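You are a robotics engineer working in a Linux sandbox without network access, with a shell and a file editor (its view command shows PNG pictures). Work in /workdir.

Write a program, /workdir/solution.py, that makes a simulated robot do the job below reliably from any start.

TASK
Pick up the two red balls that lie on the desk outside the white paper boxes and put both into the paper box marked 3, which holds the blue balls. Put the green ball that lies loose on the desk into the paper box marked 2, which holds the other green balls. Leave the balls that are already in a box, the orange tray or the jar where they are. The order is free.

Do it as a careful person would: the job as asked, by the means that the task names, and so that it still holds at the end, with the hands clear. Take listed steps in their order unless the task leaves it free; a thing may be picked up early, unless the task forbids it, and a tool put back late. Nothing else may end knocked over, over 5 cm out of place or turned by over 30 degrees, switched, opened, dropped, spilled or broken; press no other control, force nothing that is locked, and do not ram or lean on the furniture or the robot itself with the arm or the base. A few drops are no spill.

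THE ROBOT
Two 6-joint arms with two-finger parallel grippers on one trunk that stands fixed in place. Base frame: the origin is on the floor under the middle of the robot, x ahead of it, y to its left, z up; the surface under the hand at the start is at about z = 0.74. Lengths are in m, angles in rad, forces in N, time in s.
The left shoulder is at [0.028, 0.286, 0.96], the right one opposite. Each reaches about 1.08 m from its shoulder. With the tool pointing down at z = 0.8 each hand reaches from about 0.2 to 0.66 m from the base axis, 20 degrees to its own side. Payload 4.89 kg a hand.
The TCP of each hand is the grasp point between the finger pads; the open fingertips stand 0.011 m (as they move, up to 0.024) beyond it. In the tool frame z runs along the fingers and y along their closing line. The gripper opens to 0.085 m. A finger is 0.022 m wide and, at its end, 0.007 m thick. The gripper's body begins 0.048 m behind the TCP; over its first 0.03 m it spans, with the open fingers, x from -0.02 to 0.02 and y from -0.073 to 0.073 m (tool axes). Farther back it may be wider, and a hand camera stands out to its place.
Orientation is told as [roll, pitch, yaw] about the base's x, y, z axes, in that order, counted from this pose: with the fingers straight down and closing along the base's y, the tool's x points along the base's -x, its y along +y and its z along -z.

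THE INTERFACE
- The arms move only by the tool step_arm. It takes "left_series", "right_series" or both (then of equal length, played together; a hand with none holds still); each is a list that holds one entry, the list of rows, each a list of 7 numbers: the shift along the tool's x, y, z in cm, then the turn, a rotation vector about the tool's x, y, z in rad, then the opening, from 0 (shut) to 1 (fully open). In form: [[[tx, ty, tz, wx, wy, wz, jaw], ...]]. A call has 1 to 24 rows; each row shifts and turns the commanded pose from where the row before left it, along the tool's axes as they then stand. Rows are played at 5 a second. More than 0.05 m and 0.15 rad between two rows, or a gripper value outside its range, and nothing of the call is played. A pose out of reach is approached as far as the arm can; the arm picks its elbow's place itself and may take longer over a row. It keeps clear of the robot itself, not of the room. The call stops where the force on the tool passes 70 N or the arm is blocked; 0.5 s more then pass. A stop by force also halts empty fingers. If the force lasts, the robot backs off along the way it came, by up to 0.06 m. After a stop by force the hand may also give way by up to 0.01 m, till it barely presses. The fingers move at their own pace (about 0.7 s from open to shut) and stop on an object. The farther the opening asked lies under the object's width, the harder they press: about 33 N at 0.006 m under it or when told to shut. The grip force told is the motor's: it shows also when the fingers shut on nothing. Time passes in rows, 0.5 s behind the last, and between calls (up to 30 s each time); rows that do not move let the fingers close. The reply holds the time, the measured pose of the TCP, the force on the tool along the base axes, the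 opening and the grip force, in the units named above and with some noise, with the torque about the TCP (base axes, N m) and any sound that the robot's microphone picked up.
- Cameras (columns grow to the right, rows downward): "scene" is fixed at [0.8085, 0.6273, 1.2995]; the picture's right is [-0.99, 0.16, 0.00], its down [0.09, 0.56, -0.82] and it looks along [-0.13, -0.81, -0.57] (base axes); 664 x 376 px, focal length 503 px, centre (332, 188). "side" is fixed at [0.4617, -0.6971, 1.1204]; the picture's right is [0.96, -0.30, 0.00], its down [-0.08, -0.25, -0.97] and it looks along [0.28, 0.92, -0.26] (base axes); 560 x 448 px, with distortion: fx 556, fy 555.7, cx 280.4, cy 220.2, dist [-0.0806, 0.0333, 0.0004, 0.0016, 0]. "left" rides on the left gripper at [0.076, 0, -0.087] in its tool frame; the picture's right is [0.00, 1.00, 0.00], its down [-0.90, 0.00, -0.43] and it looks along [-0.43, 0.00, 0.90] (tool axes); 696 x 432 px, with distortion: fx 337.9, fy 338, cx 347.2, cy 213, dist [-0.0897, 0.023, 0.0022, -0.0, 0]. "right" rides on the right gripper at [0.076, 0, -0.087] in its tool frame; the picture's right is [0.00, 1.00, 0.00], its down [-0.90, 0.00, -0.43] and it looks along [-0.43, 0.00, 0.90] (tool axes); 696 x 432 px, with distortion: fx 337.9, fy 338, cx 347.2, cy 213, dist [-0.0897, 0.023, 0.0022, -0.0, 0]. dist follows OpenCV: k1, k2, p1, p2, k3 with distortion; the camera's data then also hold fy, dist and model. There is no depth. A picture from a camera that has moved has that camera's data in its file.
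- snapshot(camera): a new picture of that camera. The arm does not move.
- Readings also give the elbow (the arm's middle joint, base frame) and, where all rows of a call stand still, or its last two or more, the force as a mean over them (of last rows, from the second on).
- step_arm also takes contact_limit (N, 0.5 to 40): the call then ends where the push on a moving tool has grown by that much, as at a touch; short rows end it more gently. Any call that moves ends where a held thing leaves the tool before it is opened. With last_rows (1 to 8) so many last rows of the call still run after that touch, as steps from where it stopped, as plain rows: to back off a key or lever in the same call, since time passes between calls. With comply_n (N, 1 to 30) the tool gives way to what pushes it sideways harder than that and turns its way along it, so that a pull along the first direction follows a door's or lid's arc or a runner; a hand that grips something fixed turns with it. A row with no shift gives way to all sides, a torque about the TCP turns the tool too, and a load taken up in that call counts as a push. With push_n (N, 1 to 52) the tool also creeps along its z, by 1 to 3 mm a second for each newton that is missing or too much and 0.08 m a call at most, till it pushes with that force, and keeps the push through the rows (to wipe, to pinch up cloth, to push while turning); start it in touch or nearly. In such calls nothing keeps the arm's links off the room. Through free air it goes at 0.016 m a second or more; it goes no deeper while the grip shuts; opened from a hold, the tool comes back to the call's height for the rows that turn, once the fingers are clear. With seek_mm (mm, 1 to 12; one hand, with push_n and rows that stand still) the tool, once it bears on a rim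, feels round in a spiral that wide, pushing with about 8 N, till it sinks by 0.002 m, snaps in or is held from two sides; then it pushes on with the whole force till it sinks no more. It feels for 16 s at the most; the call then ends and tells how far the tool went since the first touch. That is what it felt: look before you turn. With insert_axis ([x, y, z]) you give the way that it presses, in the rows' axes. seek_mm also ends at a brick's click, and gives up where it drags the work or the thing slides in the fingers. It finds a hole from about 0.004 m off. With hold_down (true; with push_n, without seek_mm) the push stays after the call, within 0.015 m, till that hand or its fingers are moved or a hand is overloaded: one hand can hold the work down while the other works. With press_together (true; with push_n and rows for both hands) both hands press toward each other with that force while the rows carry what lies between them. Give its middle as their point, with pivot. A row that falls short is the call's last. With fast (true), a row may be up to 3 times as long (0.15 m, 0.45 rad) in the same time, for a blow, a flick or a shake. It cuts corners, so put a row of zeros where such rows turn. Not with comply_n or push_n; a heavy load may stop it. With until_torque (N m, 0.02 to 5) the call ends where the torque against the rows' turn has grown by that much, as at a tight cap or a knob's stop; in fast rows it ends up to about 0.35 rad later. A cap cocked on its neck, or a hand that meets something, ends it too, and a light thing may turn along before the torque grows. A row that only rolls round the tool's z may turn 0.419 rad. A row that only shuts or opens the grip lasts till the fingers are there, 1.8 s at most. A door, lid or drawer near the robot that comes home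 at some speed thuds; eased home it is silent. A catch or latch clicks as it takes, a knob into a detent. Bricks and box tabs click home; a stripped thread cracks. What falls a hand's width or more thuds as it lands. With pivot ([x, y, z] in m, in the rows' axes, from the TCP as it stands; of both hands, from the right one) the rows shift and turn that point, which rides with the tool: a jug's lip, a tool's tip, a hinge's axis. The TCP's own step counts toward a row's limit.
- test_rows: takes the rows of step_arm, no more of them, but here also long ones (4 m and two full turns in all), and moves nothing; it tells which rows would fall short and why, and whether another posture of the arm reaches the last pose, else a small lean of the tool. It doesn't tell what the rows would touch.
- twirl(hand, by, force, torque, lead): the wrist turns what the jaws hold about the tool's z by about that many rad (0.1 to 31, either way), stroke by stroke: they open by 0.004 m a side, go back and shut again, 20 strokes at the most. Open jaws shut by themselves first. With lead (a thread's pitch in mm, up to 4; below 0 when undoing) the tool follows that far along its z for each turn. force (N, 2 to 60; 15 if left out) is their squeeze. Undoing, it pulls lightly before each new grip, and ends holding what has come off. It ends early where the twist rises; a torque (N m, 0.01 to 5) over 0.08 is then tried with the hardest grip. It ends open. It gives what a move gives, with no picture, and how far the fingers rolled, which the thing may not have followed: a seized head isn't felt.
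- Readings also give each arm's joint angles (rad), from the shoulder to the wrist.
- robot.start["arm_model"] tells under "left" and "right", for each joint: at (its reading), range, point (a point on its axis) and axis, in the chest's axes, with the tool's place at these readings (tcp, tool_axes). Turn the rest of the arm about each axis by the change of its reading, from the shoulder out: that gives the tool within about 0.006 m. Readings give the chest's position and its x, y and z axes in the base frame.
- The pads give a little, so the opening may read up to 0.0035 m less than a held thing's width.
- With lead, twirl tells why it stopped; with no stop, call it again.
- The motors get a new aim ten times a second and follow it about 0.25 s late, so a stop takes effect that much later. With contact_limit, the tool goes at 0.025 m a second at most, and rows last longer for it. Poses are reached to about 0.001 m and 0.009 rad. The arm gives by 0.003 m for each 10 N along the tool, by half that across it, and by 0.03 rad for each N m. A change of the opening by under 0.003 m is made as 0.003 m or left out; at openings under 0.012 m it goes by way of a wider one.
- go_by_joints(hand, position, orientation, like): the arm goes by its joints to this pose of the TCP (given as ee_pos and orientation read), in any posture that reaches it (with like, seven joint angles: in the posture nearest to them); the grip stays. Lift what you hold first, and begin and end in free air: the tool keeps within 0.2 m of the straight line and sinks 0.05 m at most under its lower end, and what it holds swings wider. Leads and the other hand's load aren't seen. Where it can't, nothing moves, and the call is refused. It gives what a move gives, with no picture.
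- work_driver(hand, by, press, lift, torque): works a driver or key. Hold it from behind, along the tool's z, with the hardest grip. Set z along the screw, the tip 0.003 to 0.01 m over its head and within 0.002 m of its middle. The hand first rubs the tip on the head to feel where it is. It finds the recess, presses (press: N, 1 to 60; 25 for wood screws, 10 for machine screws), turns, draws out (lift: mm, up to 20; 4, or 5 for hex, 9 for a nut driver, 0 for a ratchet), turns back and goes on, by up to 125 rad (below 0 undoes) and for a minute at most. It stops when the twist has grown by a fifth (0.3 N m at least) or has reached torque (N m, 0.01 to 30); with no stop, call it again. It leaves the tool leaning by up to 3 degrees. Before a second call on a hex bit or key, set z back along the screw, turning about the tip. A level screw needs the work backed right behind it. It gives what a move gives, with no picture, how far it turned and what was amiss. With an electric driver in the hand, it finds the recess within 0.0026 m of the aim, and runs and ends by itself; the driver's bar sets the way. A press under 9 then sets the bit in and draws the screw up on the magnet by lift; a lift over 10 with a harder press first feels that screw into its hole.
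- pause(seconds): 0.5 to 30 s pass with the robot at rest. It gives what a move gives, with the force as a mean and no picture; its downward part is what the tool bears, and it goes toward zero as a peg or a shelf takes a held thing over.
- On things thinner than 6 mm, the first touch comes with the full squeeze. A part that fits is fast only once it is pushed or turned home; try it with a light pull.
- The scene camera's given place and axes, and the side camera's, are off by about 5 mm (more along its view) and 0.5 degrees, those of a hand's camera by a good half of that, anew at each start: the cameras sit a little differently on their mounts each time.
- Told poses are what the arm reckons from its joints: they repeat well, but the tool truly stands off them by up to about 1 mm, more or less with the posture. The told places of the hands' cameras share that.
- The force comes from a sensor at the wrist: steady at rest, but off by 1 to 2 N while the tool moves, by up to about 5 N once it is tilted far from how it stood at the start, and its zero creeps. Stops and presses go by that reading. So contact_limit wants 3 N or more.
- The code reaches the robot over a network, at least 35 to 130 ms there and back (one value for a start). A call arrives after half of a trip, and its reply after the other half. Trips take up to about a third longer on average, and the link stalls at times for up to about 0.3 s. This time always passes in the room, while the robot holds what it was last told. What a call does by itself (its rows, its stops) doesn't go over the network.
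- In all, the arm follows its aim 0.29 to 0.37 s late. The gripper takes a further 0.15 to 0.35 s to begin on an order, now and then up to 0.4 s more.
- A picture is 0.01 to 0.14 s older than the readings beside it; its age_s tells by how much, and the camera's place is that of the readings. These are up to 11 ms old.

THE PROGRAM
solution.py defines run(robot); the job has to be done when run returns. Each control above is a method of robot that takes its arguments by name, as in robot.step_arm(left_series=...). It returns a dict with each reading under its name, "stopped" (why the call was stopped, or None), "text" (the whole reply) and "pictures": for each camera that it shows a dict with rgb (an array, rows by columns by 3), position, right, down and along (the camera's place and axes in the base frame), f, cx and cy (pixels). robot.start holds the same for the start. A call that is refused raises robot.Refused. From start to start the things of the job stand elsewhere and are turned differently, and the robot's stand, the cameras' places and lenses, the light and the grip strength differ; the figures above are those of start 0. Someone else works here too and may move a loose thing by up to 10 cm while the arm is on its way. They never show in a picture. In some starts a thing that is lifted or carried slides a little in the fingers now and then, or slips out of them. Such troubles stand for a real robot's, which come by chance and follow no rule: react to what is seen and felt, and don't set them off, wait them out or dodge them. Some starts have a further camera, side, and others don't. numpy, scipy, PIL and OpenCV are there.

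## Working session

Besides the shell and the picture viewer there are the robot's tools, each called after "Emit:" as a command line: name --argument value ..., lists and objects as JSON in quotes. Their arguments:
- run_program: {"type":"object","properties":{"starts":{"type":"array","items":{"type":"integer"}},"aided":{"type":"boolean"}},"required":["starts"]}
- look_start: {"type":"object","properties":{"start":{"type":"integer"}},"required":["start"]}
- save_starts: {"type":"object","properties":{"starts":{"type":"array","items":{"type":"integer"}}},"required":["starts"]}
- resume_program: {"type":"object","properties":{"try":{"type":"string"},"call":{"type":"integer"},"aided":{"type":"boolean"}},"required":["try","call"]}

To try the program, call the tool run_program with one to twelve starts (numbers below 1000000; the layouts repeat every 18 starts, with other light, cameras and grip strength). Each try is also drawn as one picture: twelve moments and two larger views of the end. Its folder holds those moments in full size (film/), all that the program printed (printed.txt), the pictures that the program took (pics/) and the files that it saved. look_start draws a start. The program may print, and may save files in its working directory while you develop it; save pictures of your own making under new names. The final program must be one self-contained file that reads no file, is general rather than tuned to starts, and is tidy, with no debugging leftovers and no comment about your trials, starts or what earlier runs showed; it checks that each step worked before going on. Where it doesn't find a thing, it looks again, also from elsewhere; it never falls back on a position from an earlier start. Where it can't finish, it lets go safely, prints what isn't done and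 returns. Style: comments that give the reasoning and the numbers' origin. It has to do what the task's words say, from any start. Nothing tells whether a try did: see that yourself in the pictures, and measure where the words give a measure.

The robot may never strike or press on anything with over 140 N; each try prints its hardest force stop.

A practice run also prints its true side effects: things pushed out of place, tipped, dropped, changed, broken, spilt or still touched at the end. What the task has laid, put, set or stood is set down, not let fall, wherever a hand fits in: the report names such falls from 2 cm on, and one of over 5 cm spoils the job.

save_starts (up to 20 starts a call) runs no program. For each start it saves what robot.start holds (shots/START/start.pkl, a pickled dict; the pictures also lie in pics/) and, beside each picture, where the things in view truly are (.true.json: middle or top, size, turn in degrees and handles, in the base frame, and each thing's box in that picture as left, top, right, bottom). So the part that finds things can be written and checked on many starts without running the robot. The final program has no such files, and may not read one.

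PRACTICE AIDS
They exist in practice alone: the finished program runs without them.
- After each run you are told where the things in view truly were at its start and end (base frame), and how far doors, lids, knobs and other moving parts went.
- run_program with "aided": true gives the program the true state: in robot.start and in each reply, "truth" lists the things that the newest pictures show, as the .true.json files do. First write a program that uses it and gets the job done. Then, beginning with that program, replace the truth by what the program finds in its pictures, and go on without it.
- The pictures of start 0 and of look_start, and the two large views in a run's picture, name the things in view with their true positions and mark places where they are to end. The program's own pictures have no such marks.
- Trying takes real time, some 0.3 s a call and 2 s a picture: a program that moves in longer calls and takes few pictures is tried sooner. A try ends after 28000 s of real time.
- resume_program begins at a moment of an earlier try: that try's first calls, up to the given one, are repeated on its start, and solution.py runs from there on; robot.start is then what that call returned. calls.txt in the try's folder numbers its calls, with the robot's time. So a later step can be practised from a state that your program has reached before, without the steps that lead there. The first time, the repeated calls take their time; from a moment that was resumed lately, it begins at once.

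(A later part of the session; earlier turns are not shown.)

```bash
cd /workdir; cat dev/p3_desk.py dev/p4_arm.py
```

```text
# ---------------------------------------------------------------------------------------
# What lies on the desk
# ---------------------------------------------------------------------------------------

CELL, CELLS = 0.002, 360    # the map: 0.72 m square, all of the desk that the arms reach
LAYER, LAYERS = 0.004, 45   # up to 0.18 m: as high as the hand's wide parts come at work
LOW_LAYERS = round(CLUTTER_HEIGHT / LAYER)


@dataclass(eq=False)
class Ball:
    colour: str
    xy: np.ndarray
    spots: list

    @property
    def loose(self):
        """A ball in a box has paper all round it from every side."""
        return not all(spot.on_paper for spot in self.spots)


@dataclass(eq=False)
class Box:
    rim: np.ndarray     # corners of the rim's convex outline, x and y
    balls: list

    def inset(self, xy):
        """How far a point lies inside the rim (below zero: outside)."""
        return cv2.pointPolygonTest(self.rim.astype(np.float32), tuple(map(float, xy)), True)

    def count(self, colour):
        return sum(ball.colour == colour for ball in self.balls)


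def signed_distance(solid):
    """For each cell of the map, the distance to the solid cells (below zero: inside)."""
    outside, inside = (cv2.distanceTransform(mask.astype(np.uint8), cv2.DIST_L2, cv2.DIST_MASK_PRECISE)
                       for mask in (~solid, solid))
    return np.clip(np.where(solid, 0.5 - inside, outside - 0.5) * CELL, -1, 1)


def find_balls(views):
    """Balls that two or more views, given in their order in time, show at one place."""
    level, balls = DESK_Z + BALL_R, []
    for view in views:
        places = [spot.xy() for spot in view.spots]
        # Nearest pairs first. Cameras that are not yet calibrated disagree by up to 12 mm.
        pairs = sorted((np.linalg.norm(ball.xy - xy), i, k)
                       for i, xy in enumerate(places) for k, ball in enumerate(balls)
                       if ball.colour == view.spots[i].colour)
        new = set(range(len(places)))
        for distance, i, k in pairs:
            if distance < 0.012 and i in new and balls[k].spots[-1].view is not view:
                new.remove(i)
                balls[k].spots.append(view.spots[i])
                balls[k].xy = balls[k].xy + (places[i] - balls[k].xy) / len(balls[k].spots)
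        # Bare wood where a ball was seen before: it has been moved since.
        bare = grown(view.wood, -4)
        balls = [ball for ball in balls if ball.spots[-1].view is view
                 or not view.shows(bare, [*ball.xy, level])]
        balls += [Ball(view.spots[i].colour, places[i], [view.spots[i]]) for i in sorted(new)]
    return [ball for ball in balls if len(ball.spots) >= 2]


def calibrate(camera, balls):
    """A hand camera's mounting error, from balls that it has seen from several poses.

    The error turns with the hand and a ball does not, so views at different yaws tell
    them apart. Only this camera's views count: each arm reckons its own place up to 2 mm
    off, which does no harm as long as the hand that looks is the hand that grasps.
    """
    tolerance = np.array([0.003] * 3 + [0.005] * 3)     # as told: 3 mm, 0.3 degrees
    sightings = [[spot for spot in ball.spots if spot.view.camera == camera] for ball in balls]
    sightings = [spots for spots in sightings if len(spots) >= 2]
    views = {spot.view for spots in sightings for spot in spots}

    def misfit(error):
        for view in views:
            view.correct(error * tolerance)
        misses = [error]
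        for spots in sightings:
            places = np.array([spot.xy() for spot in spots])
            misses.append((places - places.mean(axis=0)).ravel() / 0.0005)   # about 0.5 px
        return np.concatenate(misses)

    return least_squares(misfit, np.zeros(6), loss="soft_l1").x * tolerance


class Desk:
    """The balls, the boxes and the height of everything else, from a set of views."""

    def __init__(self, views, middle):
        self.origin = np.asarray(middle) - CELL * CELLS / 2
        self.xy = self.origin + CELL * np.indices((CELLS,) * 2).transpose(1, 2, 0)
        self.balls = [ball for ball in find_balls(views)
                      if np.abs(ball.xy - middle).max() < CELL * CELLS / 2]
        self.boxes = self.find_boxes(views)
        self.unseen = ~self.carve(views)
        # Small things count as solid from their top down. That also covers the cup,
        # whose polished wall mirrors the wood and passes for free air.
        tops = np.arange(1, LOW_LAYERS + 1)[:, None, None] * LAYER
        self.height = (tops * self.unseen[:LOW_LAYERS]).max(axis=0)

    def to_picture(self, view, height):
        """The homography from the map, held at that height over the desk, to a picture."""
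        corner = np.array([*self.origin, DESK_Z + height]) - view.position
        return view.lens @ view.axes @ np.column_stack([[0, CELL, 0], [CELL, 0, 0], corner])

    def from_above(self, view, mask, height):
        """A picture's mask as it falls on the map at that height over the desk."""
        flags = cv2.INTER_NEAREST | cv2.WARP_INVERSE_MAP
        return cv2.warpPerspective(mask.astype(np.uint8), self.to_picture(view, height),
                                   (CELLS,) * 2, flags=flags).astype(bool)

    def find_boxes(self, views):
        """A box's mouth is what, at the rim's height, shows paper from every side."""
        paper = np.zeros((CELLS,) * 2, int)
        other = np.zeros((CELLS,) * 2, bool)
        for view in views:
            # Balls, and the numbers on the walls, count as part of the box.
            white = view.paper | grown(sum(view.colours.values()) > 0, 3) & ~view.wood
            white = ndimage.binary_fill_holes(grown(grown(white, 2), -2))
            paper += self.from_above(view, white & view.seen, RIM_HEIGHT)
            other |= self.from_above(view, ~white & view.seen, RIM_HEIGHT)
        mouths = ndimage.binary_fill_holes((paper >= 2) & ~other)
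        # Shrinking by 16 mm parts neighbours; each gets its own corners back afterwards.
        cores, count = ndimage.label(grown(mouths, -8))
        distance, nearest = ndimage.distance_transform_edt(cores == 0, return_indices=True)
        owner = cores[tuple(nearest)] * (mouths & (distance <= 12))
        boxes = []
        for label in range(1, count + 1):
            points = self.xy[owner == label].astype(np.float32)
            sides = cv2.minAreaRect(points * 1000)[1]
            filled = len(points) * (CELL * 1000) ** 2 / (sides[0] * sides[1])
            if BOX_SIDE[0] < min(sides) / 1000 and max(sides) / 1000 < BOX_SIDE[1] and filled > 0.75:
                box = Box(cv2.convexHull(points)[:, 0].astype(float), [])
                box.balls = [ball for ball in self.balls
                             if not ball.loose and box.inset(ball.xy) > 0]
                boxes.append(box)
        return boxes

    def cells_in(self, box):
        mask = np.zeros((CELLS,) * 2, np.uint8)
        corners = ((box.rim - self.origin) / CELL).round().astype(np.int32)
        return cv2.fillConvexPoly(mask, corners[:, ::-1].copy(), 1).astype(bool)

    def carve(self, views):
        """The cells, layer by layer, that are seen to hold nothing but air or a ball.

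        A ray that ends on bare wood has crossed free air, and so has a ray that enters a
        box's mouth, down to the rim.
        """
        free = np.zeros((LAYERS, CELLS, CELLS), bool)
        for view in views:
            bare = view.wood.copy()
            for ball in self.balls:
                if ball.loose:
                    bare |= self.ball_mask(view, ball) & grown(view.colours[ball.colour], 4)
            mouths = [np.c_[box.rim, np.full(len(box.rim), DESK_Z + RIM_HEIGHT)]
                      for box in self.boxes]
            open_above = bare | grown(view.outline_mask(mouths), 3) & view.seen
            for layer in range(LAYERS):
                height = (layer + 0.5) * LAYER
                free[layer] |= self.from_above(view, bare if height < RIM_HEIGHT else open_above, height)
        return free

    def ball_mask(self, view, ball):
        reach = (-1.5 * BALL_R, 1.5 * BALL_R)
        return view.outline_mask([block(reach, reach, (0, 2 * BALL_R)) + [*ball.xy, DESK_Z]])

    def obstacles(self, target):
        """Heights of all that the hand must miss on its way to a ball or into a box."""
        height = self.height.copy()
        if isinstance(target, Box):
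            inside = self.cells_in(target)
            wall = RIM_HEIGHT * (1 - (signed_distance(~inside) - CELL) / WALL_FLARE)
            height[inside] = np.clip(wall, 0, RIM_HEIGHT)[inside]
        for ball in self.balls:
            if ball is not target:
                covered = np.linalg.norm(self.xy - ball.xy, axis=-1) < BALL_R + CELL / 2
                height[covered] = np.maximum(height[covered], 2 * BALL_R)
        return height

    def sample(self, field, points):
        """Values of a field of layers at points; beyond the map its edge goes on."""
        cells = np.clip((points[..., :2] - self.origin) / CELL + 0.5, 0, CELLS - 1).astype(int)
        layer = np.clip((points[..., 2] - DESK_Z) / LAYER, 0, len(field) - 1).astype(int)
        return field[layer, cells[..., 0], cells[..., 1]]

    def stands_as_mapped(self, view, xy):
        """Whether a later view still agrees with the map within 0.12 m of a place."""
        near = np.linalg.norm(self.xy - xy, axis=-1) < 0.12
        hidden = np.zeros_like(view.wood)
        for layer in range(LOW_LAYERS):
            solid = (self.height > layer * LAYER).astype(np.uint8)
            hidden |= cv2.warpPerspective(solid, self.to_picture(view, (layer + 0.5) * LAYER),
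                                          view.size, flags=cv2.INTER_NEAREST).astype(bool)
        arrived = self.from_above(view, view.paper & ~grown(hidden, 10), 0)
        mouths = sum(grown(self.cells_in(box), -3) for box in self.boxes) > 0
        left = self.from_above(view, view.wood, RIM_HEIGHT) & mouths
        area = (grown(arrived | left, -1) & near).sum() * CELL ** 2
        print("DBG changed area cm2 %.2f" % (area * 1e4))
        return area < 1e-4


# ---------------------------------------------------------------------------------------
# An arm
# ---------------------------------------------------------------------------------------

class Surprise(Exception):
    """A step did not go as planned; the desk has to be looked at again."""


@dataclass
class Pose:
    position: np.ndarray    # of the TCP
    yaw: float              # not wrapped: it also tells which way the wrist is wound
    tilt: float

    def hovering(self):
        """This pose drawn back along the fingers till their tips clear the clutter."""
        along = tool_axes(self.yaw, self.tilt)[:, 2]
        tips = self.position + along * fingertip(2 * BALL_R)
        back = (DESK_Z + HOVER_HEIGHT - tips[2]) / along[2]
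        return Pose(self.position + along * back, self.yaw, self.tilt)


class Arm:
    """One arm: what it reaches, and its moves."""

    MAX_ROLL = 2.9          # the wrist's last joint ends at 3.05
    ROW_SHIFT, ROW_TURN = 0.04, 0.135   # a row may have 0.05 m and 0.15 rad

    def __init__(self, robot, name):
        self.robot, self.name, self.reading = robot, name, robot.start
        self.side = 1 if name == "left" else -1

        # The arm works in an upright plane through its foot; the wrist is set off sideways.
        model = robot.start["arm_model"][name]
        point, pitch_axis = np.array(model["point"]), np.array(model["axis"][1])
        chest_axes = np.array(robot.start["chest axes"])
        self.foot = np.array(robot.start["chest position"]) + point[0] @ chest_axes
        in_plane = point - np.outer(point @ pitch_axis, pitch_axis)
        upper, fore = np.linalg.norm(np.diff(in_plane[[1, 3, 4]], axis=0), axis=1)
        self.max_stretch = upper + fore - 0.006     # the model's told accuracy
        self.offset = (point[5] - point[0]) @ pitch_axis
        self.wrist_link = abs((point[6] - point[5]) @ model["axis"][5])
        self.hand_length = abs((model["tcp"] - point[5]) @ model["axis"][6])
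        self.opening = FULL_OPENING     # as last asked for
        self.camera_error = np.zeros(6)

    def posture(self, position, axes):
        """For tool poses: the distance from shoulder to wrist, and the arm's heading."""
        along = axes[..., 2]
        centre = position - self.hand_length * along - self.foot
        heading = (np.arctan2(centre[..., 1], centre[..., 0])
                   - np.arcsin(self.offset / np.hypot(centre[..., 0], centre[..., 1])))
        across = np.stack([-np.sin(heading), np.cos(heading), np.zeros_like(heading)], axis=-1)
        outward = np.cross(along, across)
        outward /= np.linalg.norm(outward, axis=-1, keepdims=True)
        wrist = centre - self.wrist_link * outward - self.offset * across
        return np.linalg.norm(wrist, axis=-1), heading

    def within_reach(self, pose):
        """The pose, drawn in towards the arm's foot and unwound as far as is needed."""
        position, yaw = np.array(pose.position, float), pose.yaw
        while True:
            stretch, heading = self.posture(position, tool_axes(yaw, pose.tilt))
            yaw = np.clip(yaw, heading - self.MAX_ROLL, heading + self.MAX_ROLL)
            if stretch <= self.max_stretch + 0.002:
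                return Pose(position, float(yaw), pose.tilt)
            position[:2] -= 0.002 * np.array([np.cos(heading), np.sin(heading)])

    def read(self, what):
        return np.array(self.reading[f"{self.name}_{what}"])

    def axes(self):
        return Rotation.from_euler("xyz", self.read("orientation")).as_matrix() @ tool_axes(0, 0)

    def pose(self):
        """The measured pose; the wrist's last joint tells which way the yaw is wound."""
        _, tilt, yaw = self.read("orientation")
        joints = self.read("joint angles")
        about = self.side * (joints[-1] - joints[0])
        return Pose(self.read("ee_pos"), yaw + 2 * np.pi * round((about - yaw) / (2 * np.pi)), tilt)

    def holds_ball(self):
        """Fingers told to shut stand open by a ball's width, less the pads' 3.5 mm."""
        return 2 * BALL_R - 0.005 < self.read("opening") < 2 * BALL_R + 0.003

    def play(self, rows, **options):
        """Play rows, 24 a call, and give the reason if they were stopped."""
        for first in range(0, len(rows), 24):
            series = {f"{self.name}_series": [rows[first:first + 24]]}
            self.reading = self.robot.step_arm(**series, **options)
            self.opening = rows[-1][6] * FULL_OPENING
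            if self.reading["stopped"]:
                return self.reading["stopped"]
        return None

    def rows_through(self, goals, opening, row_shift):
        """Rows along straight lines through the goals, from where the tool is."""
        start, position, axes, rows = self.pose(), self.read("ee_pos"), self.axes(), []
        for goal in goals:
            turn = np.hypot(goal.yaw - start.yaw, goal.tilt - start.tilt)
            count = int(max(np.linalg.norm(goal.position - start.position) / row_shift,
                            turn / self.ROW_TURN)) + 1
            for share in np.arange(1, count + 1) / count:
                step = self.within_reach(Pose(
                    start.position + share * (goal.position - start.position),
                    start.yaw + share * (goal.yaw - start.yaw),
                    start.tilt + share * (goal.tilt - start.tilt)))
                step_axes = tool_axes(step.yaw, step.tilt)
                rows.append([*(100 * (step.position - position) @ axes),
                             *Rotation.from_matrix(axes.T @ step_axes).as_rotvec(),
                             opening / FULL_OPENING])
                position, axes = step.position, step_axes
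            start = goal
        return np.array(rows).tolist()

    def move(self, *goals, opening, row_shift=ROW_SHIFT, **options):
        """Move through free air. The last, still row lets the arm settle for a picture."""
        goals = [self.within_reach(goal) for goal in goals]
        rows = self.rows_through(goals, opening, row_shift) + [[0] * 6 + [opening / FULL_OPENING]]
        stopped = self.play(rows, **options)
        miss = np.linalg.norm(self.read("ee_pos") - goals[-1].position)
        if stopped or miss > 0.008:
            raise Surprise(f"the {self.name} hand did not get there: {stopped or 'out of reach'}")

    def set_opening(self, opening):
        self.play([[0] * 6 + [opening / FULL_OPENING]] * 3)

    def touch_down(self, goal, opening):
        """Go down along the fingers to a pose that just clears the surface.

        The last millimetres are felt for, at 5 mm/s so that the stop's delay of 0.25 s
        adds only about 4 N. Then the hand rises till it bears on nothing.
        """
        def raised(pose, by):
            return Pose(pose.position + [0, 0, by], goal.yaw, goal.tilt)

        self.move(raised(goal, 0.006), opening=opening, row_shift=0.005, contact_limit=5)
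        print("DBG above", self.read("ee_pos") - goal.position, self.read("wrist_force"))
        rows = self.rows_through([raised(goal, 0.005), raised(goal, -0.008)], opening, 0.001)
        if not self.play(rows, contact_limit=3):
            raise Surprise("the hand felt no surface where it should be")
        print("DBG touch", self.read("ee_pos") - goal.position, self.read("wrist_force"), self.reading["stopped"])
        self.move(raised(self.pose(), 0.0012), opening=opening)
        print("DBG lifted", self.read("ee_pos") - goal.position, self.read("wrist_force"))

    def view(self, picture=None):
        """What the hand's camera sees now, with the fingers masked out."""
        picture = picture or self.robot.snapshot(camera=self.name)["pictures"][self.name]
        opening = float(self.read("opening"))
        parts = finger_parts(opening)
        if self.holds_ball():
            parts.append(block((-0.014, 0.014), (-BALL_R, BALL_R), (0.005, 0.03)))
        view = View(self.name, picture, [part @ self.axes().T + self.read("ee_pos") for part in parts])
        view.correct(self.camera_error)
        return view
```

```bash
cd /workdir; cat dev/p5_plan.py dev/p6_job.py; cat dev/build.sh dev/lib.py
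```

```text
# ---------------------------------------------------------------------------------------
# Choosing hand poses
# ---------------------------------------------------------------------------------------

AMPLE_ROOM = 0.012      # more room round the hand than this is no better
TILTS = np.array(sorted(np.arange(-9, 10) * 0.06, key=abs))    # up to 31 degrees, least first
ROLLS = np.arange(-23, 24) * 0.12                               # the wrist's range, with slack


@dataclass
class Option:
    """A hand pose with its room and its merit, which is counted in m of room."""
    pose: Pose
    room: float
    merit: float


class Planner:
    """Rates hand poses at one ball or one box by the room that they leave."""

    def __init__(self, desk, target):
        self.desk, self.target = desk, target
        height = desk.obstacles(target)
        above = round(AMPLE_ROOM / LAYER) + 1
        beside = np.array([signed_distance(height > layer * LAYER)
                           for layer in range(LOW_LAYERS + above)])
        self.room = beside.copy()
        for up in range(1, above + 1):
            over = np.hypot(np.maximum(beside[:-up], 0), (up - 0.5) * LAYER)
            self.room[up:] = np.minimum(self.room[up:], over)
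        # Over the clutter, air that no view has crossed may hold the monitor.
        self.doubt = np.array([np.maximum(-signed_distance(unseen), 0) * (layer >= LOW_LAYERS)
                               for layer, unseen in enumerate(desk.unseen)])

    def options(self, arm):
        """The best pose of this arm for each turn of its wrist."""
        picking = isinstance(self.target, Ball)
        shape = hand_points(GRASP_OPENING if picking else RELEASE_OPENING)
        places = self.target.xy[None] if picking else self.places_in_box()
        _, heading = arm.posture(np.r_[places.mean(axis=0), DESK_Z], tool_axes(0, 0))
        options = []
        for yaw in heading + ROLLS:
            axes = tool_axes(yaw, TILTS)
            positions = np.c_[places, np.full(len(places), DESK_Z)][:, None] + self.tcp_offsets(axes)
            stretch, _ = arm.posture(positions, axes)
            usable = stretch < arm.max_stretch
            if not picking:     # in a box, a lean only takes room: use the least that reaches
                usable &= np.cumsum(usable, axis=1) == 1
            place, tilt = np.nonzero(usable)
            if len(place) == 0:
                continue
            points = positions[place, tilt, None] + (shape @ axes.transpose(0, 2, 1))[tilt]
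            room = np.minimum(self.desk.sample(self.room, points).min(axis=1), AMPLE_ROOM)
            merit = (room
                     - 2 * np.maximum(0.005 - room, 0)      # within the map's error: risky
                     - 0.012 * np.abs(TILTS[tilt])          # a lean makes the grip shallow
                     - 0.1 * np.maximum(stretch[place, tilt] - arm.max_stretch + 0.015, 0)
                     - 0.5 * self.desk.sample(self.doubt, points).mean(axis=1))
            best = merit.argmax()
            pose = Pose(positions[place[best], tilt[best]], yaw, TILTS[tilt[best]])
            options.append(Option(pose, room[best], merit[best]))
        return options

    def tcp_offsets(self, axes):
        """For each tilt: the TCP, from the point of the desk under the ball.

        The pads' lower corner is 1 mm over the surface. With a lean the ball sits
        towards that corner, where the pads reach farthest down it.
        """
        sin, cos = np.sin(TILTS), np.cos(TILTS)
        sideways = -0.012 * sin
        depth = (BALL_R - 0.001 - (0.011 - np.abs(sideways)) * np.abs(sin)) / cos
        ball = np.c_[sideways, np.zeros_like(sin), fingertip(2 * BALL_R) - depth]
        floor = BOX_FLOOR if isinstance(self.target, Box) else 0
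        return [0, 0, floor + BALL_R] - np.einsum("tij,tj->ti", axes, ball)

    def places_in_box(self):
        """Places on a 4 mm grid, clear of the walls and of the balls that lie there."""
        grid = np.zeros((CELLS, CELLS), bool)
        grid[::2, ::2] = True
        places = self.desk.xy[grid & (signed_distance(~self.desk.cells_in(self.target)) > 0.022)]
        gaps = cdist(places, [ball.xy for ball in self.target.balls]).min(axis=1) - 2 * BALL_R
        return places[gaps > 0.006]


def best_pair(picks, drops):
    """The pick and the drop that go best together; a turn with the ball costs a little."""
    pairs = [(pick.merit + drop.merit - 0.0015 * abs(pick.pose.yaw - drop.pose.yaw), pick, drop)
             for pick in picks for drop in drops]
    return max(pairs, key=lambda pair: pair[0], default=None)


# ---------------------------------------------------------------------------------------
# The job
# ---------------------------------------------------------------------------------------

# Survey poses of each hand: x and y of the TCP from the middle of the work, yaw, tilt.
# The camera goes round the middle, so no side of a thing stays hidden, and the three
# yaws are what calibrates it. From this height one picture spans all four boxes.
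SURVEY = {"left": [(-0.07, 0.05, 0.0, 0.15), (0.01, 0.07, -1.57, 0.1), (0.05, 0.09, -2.8, 0.3)],
          "right": [(-0.07, -0.10, 0.0, 0.15), (0.01, -0.10, 1.57, 0.1), (0.04, -0.05, 2.9, 0.3)]}
SURVEY_Z = DESK_Z + 0.28
MAX_ROUNDS = 12         # three for the balls, one for the check, the rest for surprises


class Job:
    def __init__(self, robot):
        self.robot = robot
        self.arms = [Arm(robot, "left"), Arm(robot, "right")]
        self.middle = self.first_guess()
        self.active = None      # the arm that is over the desk

    def first_guess(self):
        """The middle of the balls that the start pictures show."""
        pictures = self.robot.start["pictures"]
        views = [arm.view(pictures[arm.name]) for arm in self.arms]
        views += [View(name, pictures[name]) for name in pictures if name not in SURVEY]
        places = []
        for xy in (spot.xy() for view in views for spot in view.spots):
            if all(np.linalg.norm(xy - known) > 0.02 for known in places):
                places.append(xy)
        # With too little in view, begin where the two hands' reaches overlap best.
        if len(places) < 4:
            return np.array([0.75, 0.0])
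        places = np.array(places)
        away = np.linalg.norm(places - np.median(places, axis=0), axis=1)
        return places[away <= max(0.22, np.median(away))].mean(axis=0)

    def park(self, arm):
        """Draw a hand up, and back to its own side, out of the other's way."""
        self.rise(arm)
        place = np.array([0.55, 0.38 * arm.side, DESK_Z + 0.33])
        arm.move(Pose(place, arm.pose().yaw, 0.0), opening=arm.opening)

    def rise(self, arm):
        """Leave the clutter along the fingers, then go up over the middle."""
        pose = arm.pose()
        if pose.position[2] < SURVEY_Z - 0.1:
            hover = pose.hovering()
            way = [hover] if hover.position[2] > pose.position[2] + 0.005 else []
            arm.move(*way, Pose(self.station(), pose.yaw, pose.tilt), opening=arm.opening)

    def station(self):
        """Where a hand can turn freely: high over the middle, well off the monitor."""
        return np.r_[self.middle, SURVEY_Z - 0.06]

    def use(self, arm):
        for other in self.arms:
            if other is not arm and self.active in (other, None):
                self.park(other)
        self.active = arm

    def survey(self):
        views = []
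        for arm in sorted(self.arms, key=lambda arm: arm is not self.active):
            self.use(arm)
            self.rise(arm)
            stops = SURVEY[arm.name]
            if abs(arm.pose().yaw - stops[-1][2]) < abs(arm.pose().yaw - stops[0][2]):
                stops = stops[::-1]
            for dx, dy, yaw, tilt in stops:
                arm.move(Pose(np.r_[self.middle + (dx, dy), SURVEY_Z], yaw, tilt),
                         opening=0.0 if arm.holds_ball() else FULL_OPENING)
                views.append(arm.view())
        balls = find_balls(views)
        for arm in self.arms:
            arm.camera_error = calibrate(arm.name, balls)
            print("DBG cal", arm.name, (arm.camera_error * 1e3).round(1))
            for view in views:
                if view.camera == arm.name:
                    view.correct(arm.camera_error)
        desk = Desk(views, self.middle)
        print("DBG", self.middle.round(3), [(b.colour[0] + "L" * b.loose, *b.xy.round(4).tolist()) for b in desk.balls], ["".join(b.colour[0] for b in x.balls) for x in desk.boxes])
        return desk

    def box_for(self, desk, colour):
        """The box with the most balls of the colour that marks it."""
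        box = max(desk.boxes, key=lambda box: box.count(JOB[colour][1]), default=None)
        if box is None or box.count(JOB[colour][1]) == 0:
            raise Surprise(f"the box with the {JOB[colour][1]} balls was not found")
        return box

    def plan(self, desk, balls):
        """The ball, arm, pick and drop with the most merit: hemmed-in balls go last."""
        plans = []
        for colour in {ball.colour for ball in balls}:
            in_box = Planner(desk, self.box_for(desk, colour))
            drops = {arm: in_box.options(arm) for arm in self.arms}
            for ball in (ball for ball in balls if ball.colour == colour):
                at_ball = Planner(desk, ball)
                for arm in self.arms:
                    pair = best_pair(at_ball.options(arm), drops[arm])
                    if pair:
                        plans.append((*pair, ball, arm))
        if not plans:
            raise Surprise("no hand reaches both a ball and its box")
        _, pick, drop, ball, arm = max(plans, key=lambda plan: plan[0])
        print("DBG plan", ball.colour, ball.xy.round(3), arm.name, *("y%.2f t%.2f room %.1f" % (o.pose.yaw, o.pose.tilt, o.room * 1e3) for o in (pick, drop)), drop.pose.position.round(3))
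        return ball, arm, pick.pose, drop.pose

    def pick(self, desk, arm, ball, grasp):
        self.use(arm)
        turned = Pose(self.station(), grasp.yaw, grasp.tilt)
        arm.move(turned, grasp.hovering(), opening=GRASP_OPENING)

        # A last look from close by: the ball, or a thing beside it, may have been moved.
        view = arm.view()
        spots = [spot for spot in view.spots if spot.colour == ball.colour
                 and np.linalg.norm(spot.xy() - ball.xy) < 0.006]
        if not spots and not view.shows(view.colours[ball.colour], [*ball.xy, DESK_Z + 1.5 * BALL_R]):
            raise Surprise(f"the {ball.colour} ball is no longer where it was")
        if not desk.stands_as_mapped(view, ball.xy):
            raise Surprise("a thing near the ball has been moved")
        own = [spot.xy() for spot in ball.spots if spot.view.camera == arm.name]
        print("DBG aim mm", [((s.xy() - ball.xy) * 1e3).round(1) for s in spots], ((np.mean(own, axis=0) - ball.xy) * 1e3).round(1) if own else None)
        if spots:
            grasp = Pose(grasp.position + [*(spots[0].xy() - ball.xy), 0], grasp.yaw, grasp.tilt)

        arm.touch_down(grasp, GRASP_OPENING)
        arm.view()  # DBG
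        arm.set_opening(0.0)
        print("DBG shut", arm.read("opening"), arm.read("grip_force"), arm.read("wrist_force"))
        if not arm.holds_ball():
            arm.set_opening(GRASP_OPENING)
            raise Surprise("the fingers did not close on the ball")

    def put(self, desk, arm, drop):
        arm.move(arm.pose().hovering(), drop.hovering(), opening=0.0, row_shift=0.025)
        if not arm.holds_ball():
            raise Surprise("the ball has slipped out")
        if not desk.stands_as_mapped(arm.view(), drop.position[:2]):
            raise Surprise("the box has been moved")
        arm.touch_down(drop, 0.0)
        print("DBG before release", arm.read("opening"))
        arm.set_opening(RELEASE_OPENING)
        arm.move(drop.hovering(), opening=RELEASE_OPENING, row_shift=0.015)

    def run(self):
        for _ in range(MAX_ROUNDS):
            try:
                desk = self.survey()
                balls = [ball for ball in desk.balls if ball.loose and ball.colour in JOB]
                if not balls:
                    break
                ball, arm, grasp, drop = self.plan(desk, balls)
                self.pick(desk, arm, ball, grasp)
                self.put(desk, arm, drop)
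            except Surprise as surprise:
                print("Looking again:", surprise)
        self.park(self.active)


def run(robot):
    Job(robot).run()
cd /workdir/dev; cat p1_head.py p2_vision.py p3_desk.py p4_arm.py p5_plan.py p6_job.py > sol.py; cp sol.py ../solution.py
import pickle,cv2,numpy as np,json
from scipy.spatial.transform import Rotation as Rot
def load(s): return pickle.load(open(f'/workdir/shots/{s}/start.pkl','rb'))
def truth(s):
    th={}
    for c in load(s)['pictures']:
        for t in json.load(open(f'/workdir/shots/{s}/pics/000_{c}.true.json'))['things']:
            th[(t['name'],)+tuple(t['centre'])]=t
    return list(th.values())
def Kd(p):
    K=np.array([[p['f'],0,p['cx']],[0,p.get('fy',p['f']),p['cy']],[0,0,1.]])
    return K,np.array(p.get('dist',np.zeros(5)),float)
def axes(p): return np.array([p['right'],p['down'],p['along']],float)
def proj(p,X):
    X=np.asarray(X,float).reshape(-1,3); c=(X-np.array(p['position']))@axes(p).T
    K,d=Kd(p); x=c[:,0]/c[:,2]; y=c[:,1]/c[:,2]; r2=x*x+y*y
    f=1+d[0]*r2+d[1]*r2*r2+d[4]*r2**3
    xd=x*f+2*d[2]*x*y+d[3]*(r2+2*x*x); yd=y*f+d[2]*(r2+2*y*y)+2*d[3]*x*y
    return np.c_[K[0,0]*xd+K[0,2],K[1,1]*yd+K[1,2]]
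def ray(p,uv):
    K,d=Kd(p); n=cv2.undistortPoints(np.asarray(uv,float).reshape(-1,1,2),K,d).reshape(-1,2)
    return np.c_[n,np.ones(len(n))]@axes(p)
def onplane(p,uv,z):
    r=ray(p,uv); o=np.array(p['position']); return o+r*((z-o[2])/r[:,2])[:,None]
def tri(obs):
    A=np.zeros((3,3));b=np.zeros(3)
    for p,uv in obs:
        r=ray(p,uv)[0]; r/=np.linalg.norm(r); M=np.eye(3)-np.outer(r,r); A+=M; b+=M@np.array(p['position'])
    return np.linalg.solve(A,b)
R0=np.diag([-1.,1,-1])
def Rof(rpy): return Rot.from_euler('xyz',rpy).as_matrix()@R0
```

Emit:
run_program --starts '[0]'

```text
start 0: the program ran to its end; ended at 209 s after 101 calls; force stops 0; side effects: none; picture: runs/005_start0/film.png
truly, at the start (base frame, m): ball middle [0.81, -0.124, 0.748], turned -84.0 degrees; paper box middle [0.886, 0.128, 0.764], turned -135.0 degrees; ball middle [0.83, 0.013, 0.748], turned 112.0 degrees; ball middle [0.857, -0.075, 0.748], turned -92.0 degrees; paper box middle [0.723, 0.063, 0.764], turned -155.0 degrees; plastic bag middle [0.634, -0.424, 0.886]; large gear wheel middle [0.622, -0.385, 0.825], turned -90.0 degrees; pen button middle [0.604, 0.097, 0.745], slid to -0.0 (shut 0.0, open 0.006); ballpoint pen middle [0.659, 0.113, 0.745], turned 108.0 degrees; joining pin middle [0.725, -0.372, 0.824], turned 24.0 degrees; joining pin middle [0.743, -0.362, 0.824], turned 70.0 degrees; small gear wheel middle [0.687, -0.418, 0.825], turned -90.0 degrees; small model wheel middle [0.725, -0.403, 0.831], turned -90.0 degrees; three-hole strut middle [0.752, -0.406, 0.826], turned -86.0 degrees; insulating tape roll middle [0.663, -0.252, 0.749], turned -90.0 degrees; three-hole strut middle [0.788, -0.379, 0.826], turned -8.0 degrees
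truly, at the end (base frame, m): ball middle [0.864, 0.145, 0.749], turned -88.0 degrees; paper box middle [0.886, 0.128, 0.764], turned -135.0 degrees; ball middle [0.904, 0.113, 0.749], turned 114.0 degrees; ball middle [0.725, 0.057, 0.749], turned -114.0 degrees; paper box middle [0.723, 0.063, 0.764], turned -155.0 degrees; plastic bag middle [0.634, -0.424, 0.886]; large gear wheel middle [0.622, -0.385, 0.825], turned -90.0 degrees; small model wheel middle [0.725, -0.403, 0.831], turned -90.0 degrees; joining pin middle [0.725, -0.372, 0.824], turned 24.0 degrees; joining pin middle [0.743, -0.362, 0.824], turned 70.0 degrees; sorting tray middle [0.727, -0.528, 0.84], turned -86.0 degrees; square axle middle [0.792, -0.4, 0.834], turned -154.0 degrees; joining pin middle [0.806, -0.384, 0.832], turned -35.0 degrees; whiteboard marker middle [0.692, -0.321, 0.749], turned -76.0 degrees; parts tub middle [0.727, -0.528, 0.805], turned -86.0 degrees; four-hole strut middle [0.811, -0.415, 0.834], turned 7.0 degrees
truly, parts that move: pen button slides from 0 (shut) to 6 (open) mm: -0 at the start, -0 to -0 on the way, -0 at the end; escape key slides from 0 (shut) to 3 (open) mm: -0 at the start, -0 to -0 on the way, -0 at the end; grave key slides from 0 (shut) to 3 (open) mm: -0 at the start, -0 to -0 on the way, -0 at the end; tab key slides from 0 (shut) to 3 (open) mm: -0 at the start, -0 to -0 on the way, -0 at the end; caps lock key slides from 0 (shut) to 3 (open) mm: -0 at the start, -0 to -0 on the way, -0 at the end
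]
DBG above [-4.62631974e-05  2.74477554e-04  7.03479314e-03] [-0.4 -0.2  0.3]
DBG touch [ 5.37368026e-05  2.74477554e-04 -2.06520686e-03] [0.3 0.7 1.4] stopped in row 13 (left hand): the force on the tool changed by as much as was asked; the commanded pose now lies on the row's line, as far along as the tool got
DBG lifted [-4.62631974e-05  4.74477554e-04 -1.06520686e-03] [ 0.1 -0.3  0.2]
DBG shut 0.0154 32.7 [0.1 0.2 0.6]
DBG changed area cm2 0.00
DBG above [-0.00053047 -0.00036045  0.00533479] [0.5 0.6 0.1]
DBG touch [ 6.95293848e-05  3.39551601e-04 -6.65206865e-04] [0.7 0.8 0.4] stopped in row 12 (left hand): the force on the tool changed by as much as was asked; the commanded pose now lies on the row's line, as far along as the tool got
DBG lifted [6.95293848e-05 2.39551601e-04 3.34793135e-04] [0.4 0.5 0.3]
DBG before release 0.0154
DBG cal left [-0.3 -1.4  2.3 -2.6  0.7 -4.4]
DBG cal right [ 0.1  0.9  3.6 -0.1 -0.4 -3.6]
DBG [0.797 0.012] [('r', 0.6411, -0.0914), ('rL', 0.8101, -0.1261), ('r', 0.9054, 0.1112), ('g', 0.7148, 0.033), ('g', 0.7248, 0.0553), ('g', 0.7323, 0.0796), ('b', 0.8769, 0.122), ('b', 0.8983, 0.1431)] ['r', 'ggg', 'rbb', '']
DBG plan red [ 0.81  -0.126] left y-0.72 t-0.12 room 12.0 y-0.79 t0.00 room 3.5 [0.865 0.144 0.766]
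DBG changed area cm2 0.00
DBG aim mm [array([-0.3,  2. ])] [-0.1  0.9]
DBG above [0.00151742 0.00069279 0.0062939 ] [0.8 0.5 0.8]
DBG touch [ 0.00011742 -0.00010721 -0.0023061 ] [0.8 0.6 1.4] stopped in row 14 (left hand): the force on the tool changed by as much as was asked; the commanded pose now lies on the row's line, as far along as the tool got
DBG lifted [ 2.17424439e-04  9.27906869e-05 -1.30610293e-03] [ 1.3  0.3 -0.2]
DBG shut 0.0154 32.6 [ 1.3  0.4 -0.4]
DBG changed area cm2 0.00
DBG above [-3.04706152e-05 -1.60448399e-04  5.23479314e-03] [0.8 0.3 0.6]
DBG touch [ 6.95293848e-05 -6.04483990e-05  3.34793135e-04] [-0.1  0.4  1. ] stopped in row 10 (left hand): the force on the tool changed by as much as was asked; the commanded pose now lies on the row's line, as far along as the tool got
DBG lifted [ 6.95293848e-05 -1.60448399e-04  1.33479314e-03] [-0.1  0.3  0.1]
DBG before release 0.0154
DBG cal left [-0.2 -0.7  4.1 -3.8  1.2 -4.2]
DBG cal right [-0.   0.5  4.1  0.2 -0.4 -1.6]
DBG [0.797 0.012] [('r', 0.6417, -0.0914), ('r', 0.8642, 0.1437), ('r', 0.9051, 0.1111), ('g', 0.7151, 0.0329), ('g', 0.725, 0.0551), ('g', 0.7325, 0.0793), ('b', 0.8767, 0.1217), ('b', 0.898, 0.1429)] ['r', 'ggg', 'rrbb', '']
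```

View /workdir/runs/005_start0/film.png

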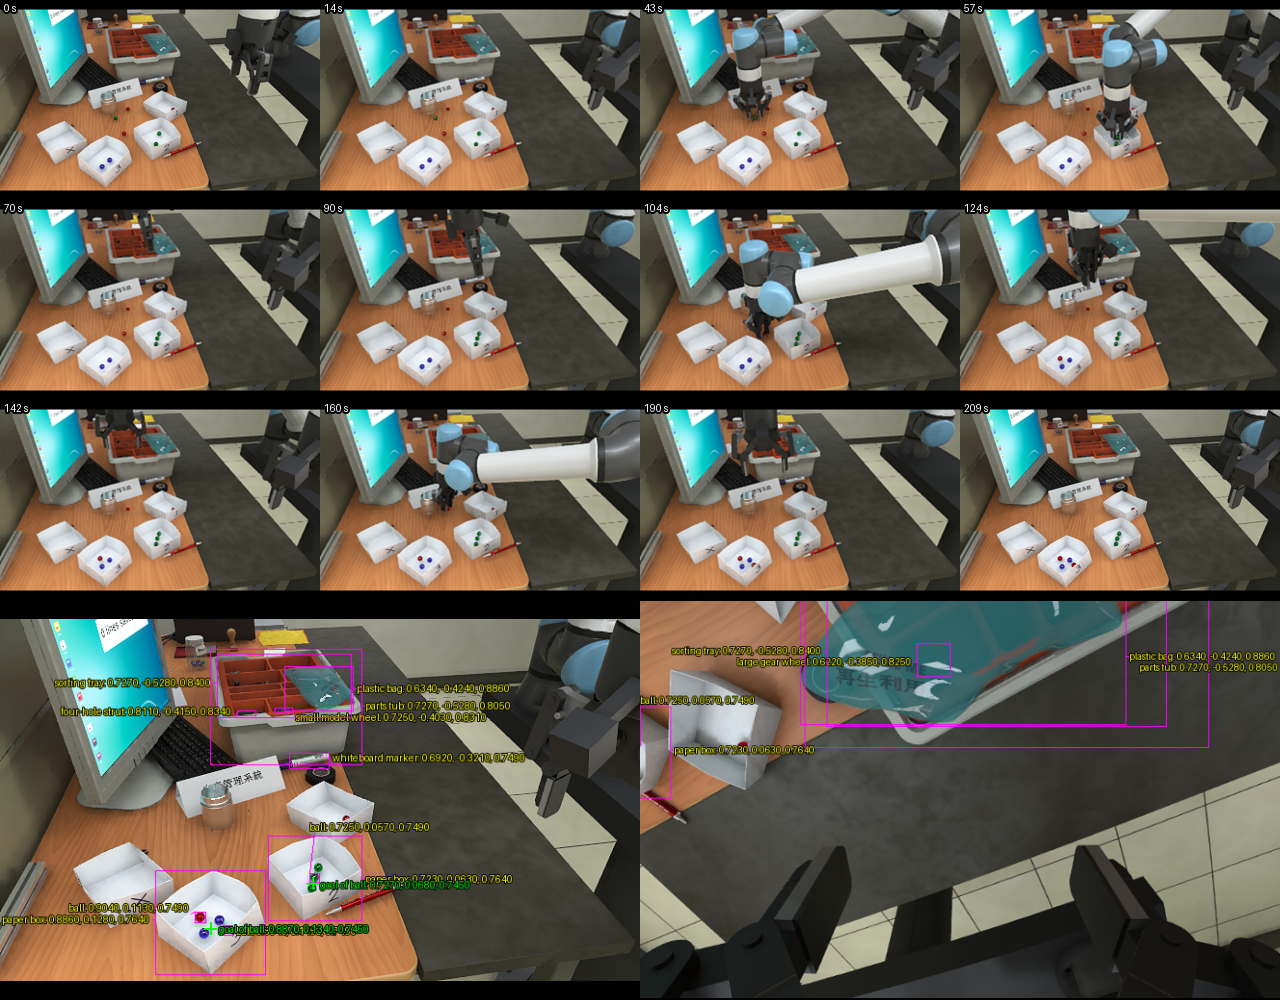

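```bash
cd /workdir; cat runs/005_start0/printed.txt; ls runs/005_start0/pics | head -80; head -30 runs/005_start0/calls.txt | cut -c1-200
```

```text
DBG cal left [-0.5 -0.8  2.8 -3.2  0.4 -1.4]
DBG cal right [ 0.1  1.2  4.6 -0.2 -0.9 -1.6]
DBG [0.797 0.012] [('r', 0.6416, -0.0917), ('rL', 0.8104, -0.1259), ('rL', 0.8303, 0.0112), ('g', 0.7149, 0.0327), ('g', 0.7322, 0.0792), ('b', 0.8766, 0.122), ('b', 0.8979, 0.1431), ('gL', 0.8574, -0.0772)] ['r', 'gg', 'bb', '']
DBG plan green [ 0.857 -0.077] right y-1.55 t0.00 room 12.0 y-1.94 t0.00 room 7.5 [0.725 0.056 0.766]
DBG changed area cm2 0.28
DBG aim mm [array([ 0.1, -0.1])] [-0.  -0.3]
DBG above [0.00020234 0.00044343 0.00583479] [0.4 0.2 0.1]
DBG touch [ 0.00030234  0.00054343 -0.00116521] [0.3 0.4 1. ] stopped in row 12 (right hand): the force on the tool changed by as much as was asked; the commanded pose now lies on the row's line, as far along as the tool got
DBG lifted [ 0.00030234  0.00054343 -0.00026521] [0.1 0.  0.5]
DBG shut 0.0154 33.1 [ 0.3 -0.1  0.5]
DBG changed area cm2 0.00
DBG above [-0.00023047 -0.00046045  0.00603479] [ 0.5 -0.2  0.4]
DBG touch [-0.00043047 -0.00056045  0.00023479] [1.  0.1 0.9] stopped in row 11 (right hand): the force on the tool changed by as much as was asked; the commanded pose now lies on the row's line, as far along as the tool got
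DBG lifted [-0.00013047 -0.00036045  0.00113479] [ 0.5 -0.1 -0.1]
DBG before release 0.0154
DBG cal left [-0.1 -0.5  3.8 -3.8  0.8 -4.4]
DBG cal right [-0.   1.2  3.2 -0.8 -0.9 -5.5]
DBG [0.797 0.012] [('r', 0.6413, -0.0911), ('rL', 0.81, -0.1259), ('rL', 0.8305, 0.0112), ('g', 0.7152, 0.0332), ('g', 0.7251, 0.0554), ('g', 0.7326, 0.0795), ('b', 0.8772, 0.1218), ('b', 0.8984, 0.1428)] ['r', 'ggg', 'bb', '']
DBG plan red [0.831 0.011] left y-0.81 t0.00 room 12.0 y-0.79 t0.00 room 6.2 [0.905 0.112 0.766]
DBG changed area cm2 0.00
DBG aim mm [array([0.5, 1.2])] [-0.2  0.6]
DBG above [-4.62631974e-05  2.74477554e-04  7.03479314e-03] [-0.4 -0.2  0.3]
DBG touch [ 5.37368026e-05  2.74477554e-04 -2.06520686e-03] [0.3 0.7 1.4] stopped in row 13 (left hand): the force on the tool changed by as much as was asked; the commanded pose now lies on the row's line, as far along as the tool got
DBG lifted [-4.62631974e-05  4.74477554e-04 -1.06520686e-03] [ 0.1 -0.3  0.2]
DBG shut 0.0154 32.7 [0.1 0.2 0.6]
DBG changed area cm2 0.00
DBG above [-0.00053047 -0.00036045  0.00533479] [0.5 0.6 0.1]
DBG touch [ 6.95293848e-05  3.39551601e-04 -6.65206865e-04] [0.7 0.8 0.4] stopped in row 12 (left hand): the force on the tool changed by as much as was asked; the commanded pose now lies on the row's line, as far along as the tool got
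DBG lifted [6.95293848e-05 2.39551601e-04 3.34793135e-04] [0.4 0.5 0.3]
DBG before release 0.0154
DBG cal left [-0.3 -1.4  2.3 -2.6  0.7 -4.4]
DBG cal right [ 0.1  0.9  3.6 -0.1 -0.4 -3.6]
DBG [0.797 0.012] [('r', 0.6411, -0.0914), ('rL', 0.8101, -0.1261), ('r', 0.9054, 0.1112), ('g', 0.7148, 0.033), ('g', 0.7248, 0.0553), ('g', 0.7323, 0.0796), ('b', 0.8769, 0.122), ('b', 0.8983, 0.1431)] ['r', 'ggg', 'rbb', '']
DBG plan red [ 0.81  -0.126] left y-0.72 t-0.12 room 12.0 y-0.79 t0.00 room 3.5 [0.865 0.144 0.766]
DBG changed area cm2 0.00
DBG aim mm [array([-0.3,  2. ])] [-0.1  0.9]
DBG above [0.00151742 0.00069279 0.0062939 ] [0.8 0.5 0.8]
DBG touch [ 0.00011742 -0.00010721 -0.0023061 ] [0.8 0.6 1.4] stopped in row 14 (left hand): the force on the tool changed by as much as was asked; the commanded pose now lies on the row's line, as far along as the tool got
DBG lifted [ 2.17424439e-04  9.27906869e-05 -1.30610293e-03] [ 1.3  0.3 -0.2]
DBG shut 0.0154 32.6 [ 1.3  0.4 -0.4]
DBG changed area cm2 0.00
DBG above [-3.04706152e-05 -1.60448399e-04  5.23479314e-03] [0.8 0.3 0.6]
DBG touch [ 6.95293848e-05 -6.04483990e-05  3.34793135e-04] [-0.1  0.4  1. ] stopped in row 10 (left hand): the force on the tool changed by as much as was asked; the commanded pose now lies on the row's line, as far along as the tool got
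DBG lifted [ 6.95293848e-05 -1.60448399e-04  1.33479314e-03] [-0.1  0.3  0.1]
DBG before release 0.0154
DBG cal left [-0.2 -0.7  4.1 -3.8  1.2 -4.2]
DBG cal right [-0.   0.5  4.1  0.2 -0.4 -1.6]
DBG [0.797 0.012] [('r', 0.6417, -0.0914), ('r', 0.8642, 0.1437), ('r', 0.9051, 0.1111), ('g', 0.7151, 0.0329), ('g', 0.725, 0.0551), ('g', 0.7325, 0.0793), ('b', 0.8767, 0.1217), ('b', 0.898, 0.1429)] ['r', 'ggg', 'rrbb', '']
000_left.json
000_left.png
000_right.json
000_right.png
000_scene.json
000_scene.png
000_side.json
000_side.png
003_left.json
003_left.png
006_left.json
006_left.png
008_left.json
008_left.png
012_right.json
012_right.png
015_right.json
015_right.png
017_right.json
017_right.png
021_right.json
021_right.png
026_right.json
026_right.png
030_right.json
030_right.png
041_right.json
041_right.png
043_right.json
043_right.png
046_right.json
046_right.png
050_left.json
050_left.png
052_left.json
052_left.png
055_left.json
055_left.png
058_left.json
058_left.png
063_left.json
063_left.png
067_left.json
067_left.png
077_left.json
077_left.png
079_left.json
079_left.png
082_left.json
082_left.png
085_right.json
085_right.png
088_right.json
088_right.png
090_right.json
090_right.png
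094_left.json
094_left.png
099_left.json
099_left.png
103_left.json
103_left.png
112_left.json
112_left.png
115_left.json
115_left.png
117_left.json
117_left.png
120_right.json
120_right.png
123_right.json
123_right.png
125_right.json
125_right.png
1 1.9 s step_arm
2 4.1 s step_arm
3 4.1 s snapshot
4 7.5 s step_arm
5 7.5 s snapshot
6 10.6 s step_arm
7 10.6 s snapshot
8 13.8 s step_arm
9 16.5 s step_arm
10 16.5 s snapshot
11 19.9 s step_arm
12 19.9 s snapshot
13 22.9 s step_arm
14 23.0 s snapshot
15 35.5 s step_arm
16 39.2 s step_arm
17 39.2 s snapshot
18 43.5 s step_arm
19 46.4 s step_arm
20 47.5 s step_arm
21 47.5 s snapshot
22 49.5 s step_arm
23 52.9 s step_arm
24 52.9 s snapshot
25 57.1 s step_arm
26 59.9 s step_arm
27 61.0 s step_arm
28 62.7 s step_arm
29 64.8 s step_arm
30 66.5 s step_arm
```

```bash
cd /workdir/dev; sed -i 's/print("DBG/dbg("DBG/' p3_desk.py p4_arm.py p6_job.py
cat > dbg.py <<'E'


def dbg(*a):
    with open("log.txt", "a") as f:
        print(*[(x * 1).round(4) if isinstance(x, np.ndarray) else x for x in a], file=f)
np.set_printoptions(suppress=True)
E
cat > build.sh <<'E'
cd /workdir/dev; cat p1_head.py p2_vision.py p3_desk.py p4_arm.py p5_plan.py p6_job.py dbg.py > sol.py; cp sol.py ../solution.py
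E
sed -i 's/                print("Looking again:", surprise)/                print("Looking again:", surprise)\n                dbg("DBG SURPRISE", surprise)/' p6_job.py
sh build.sh; python3 -c "import sol"
```

```text
(no output)
```

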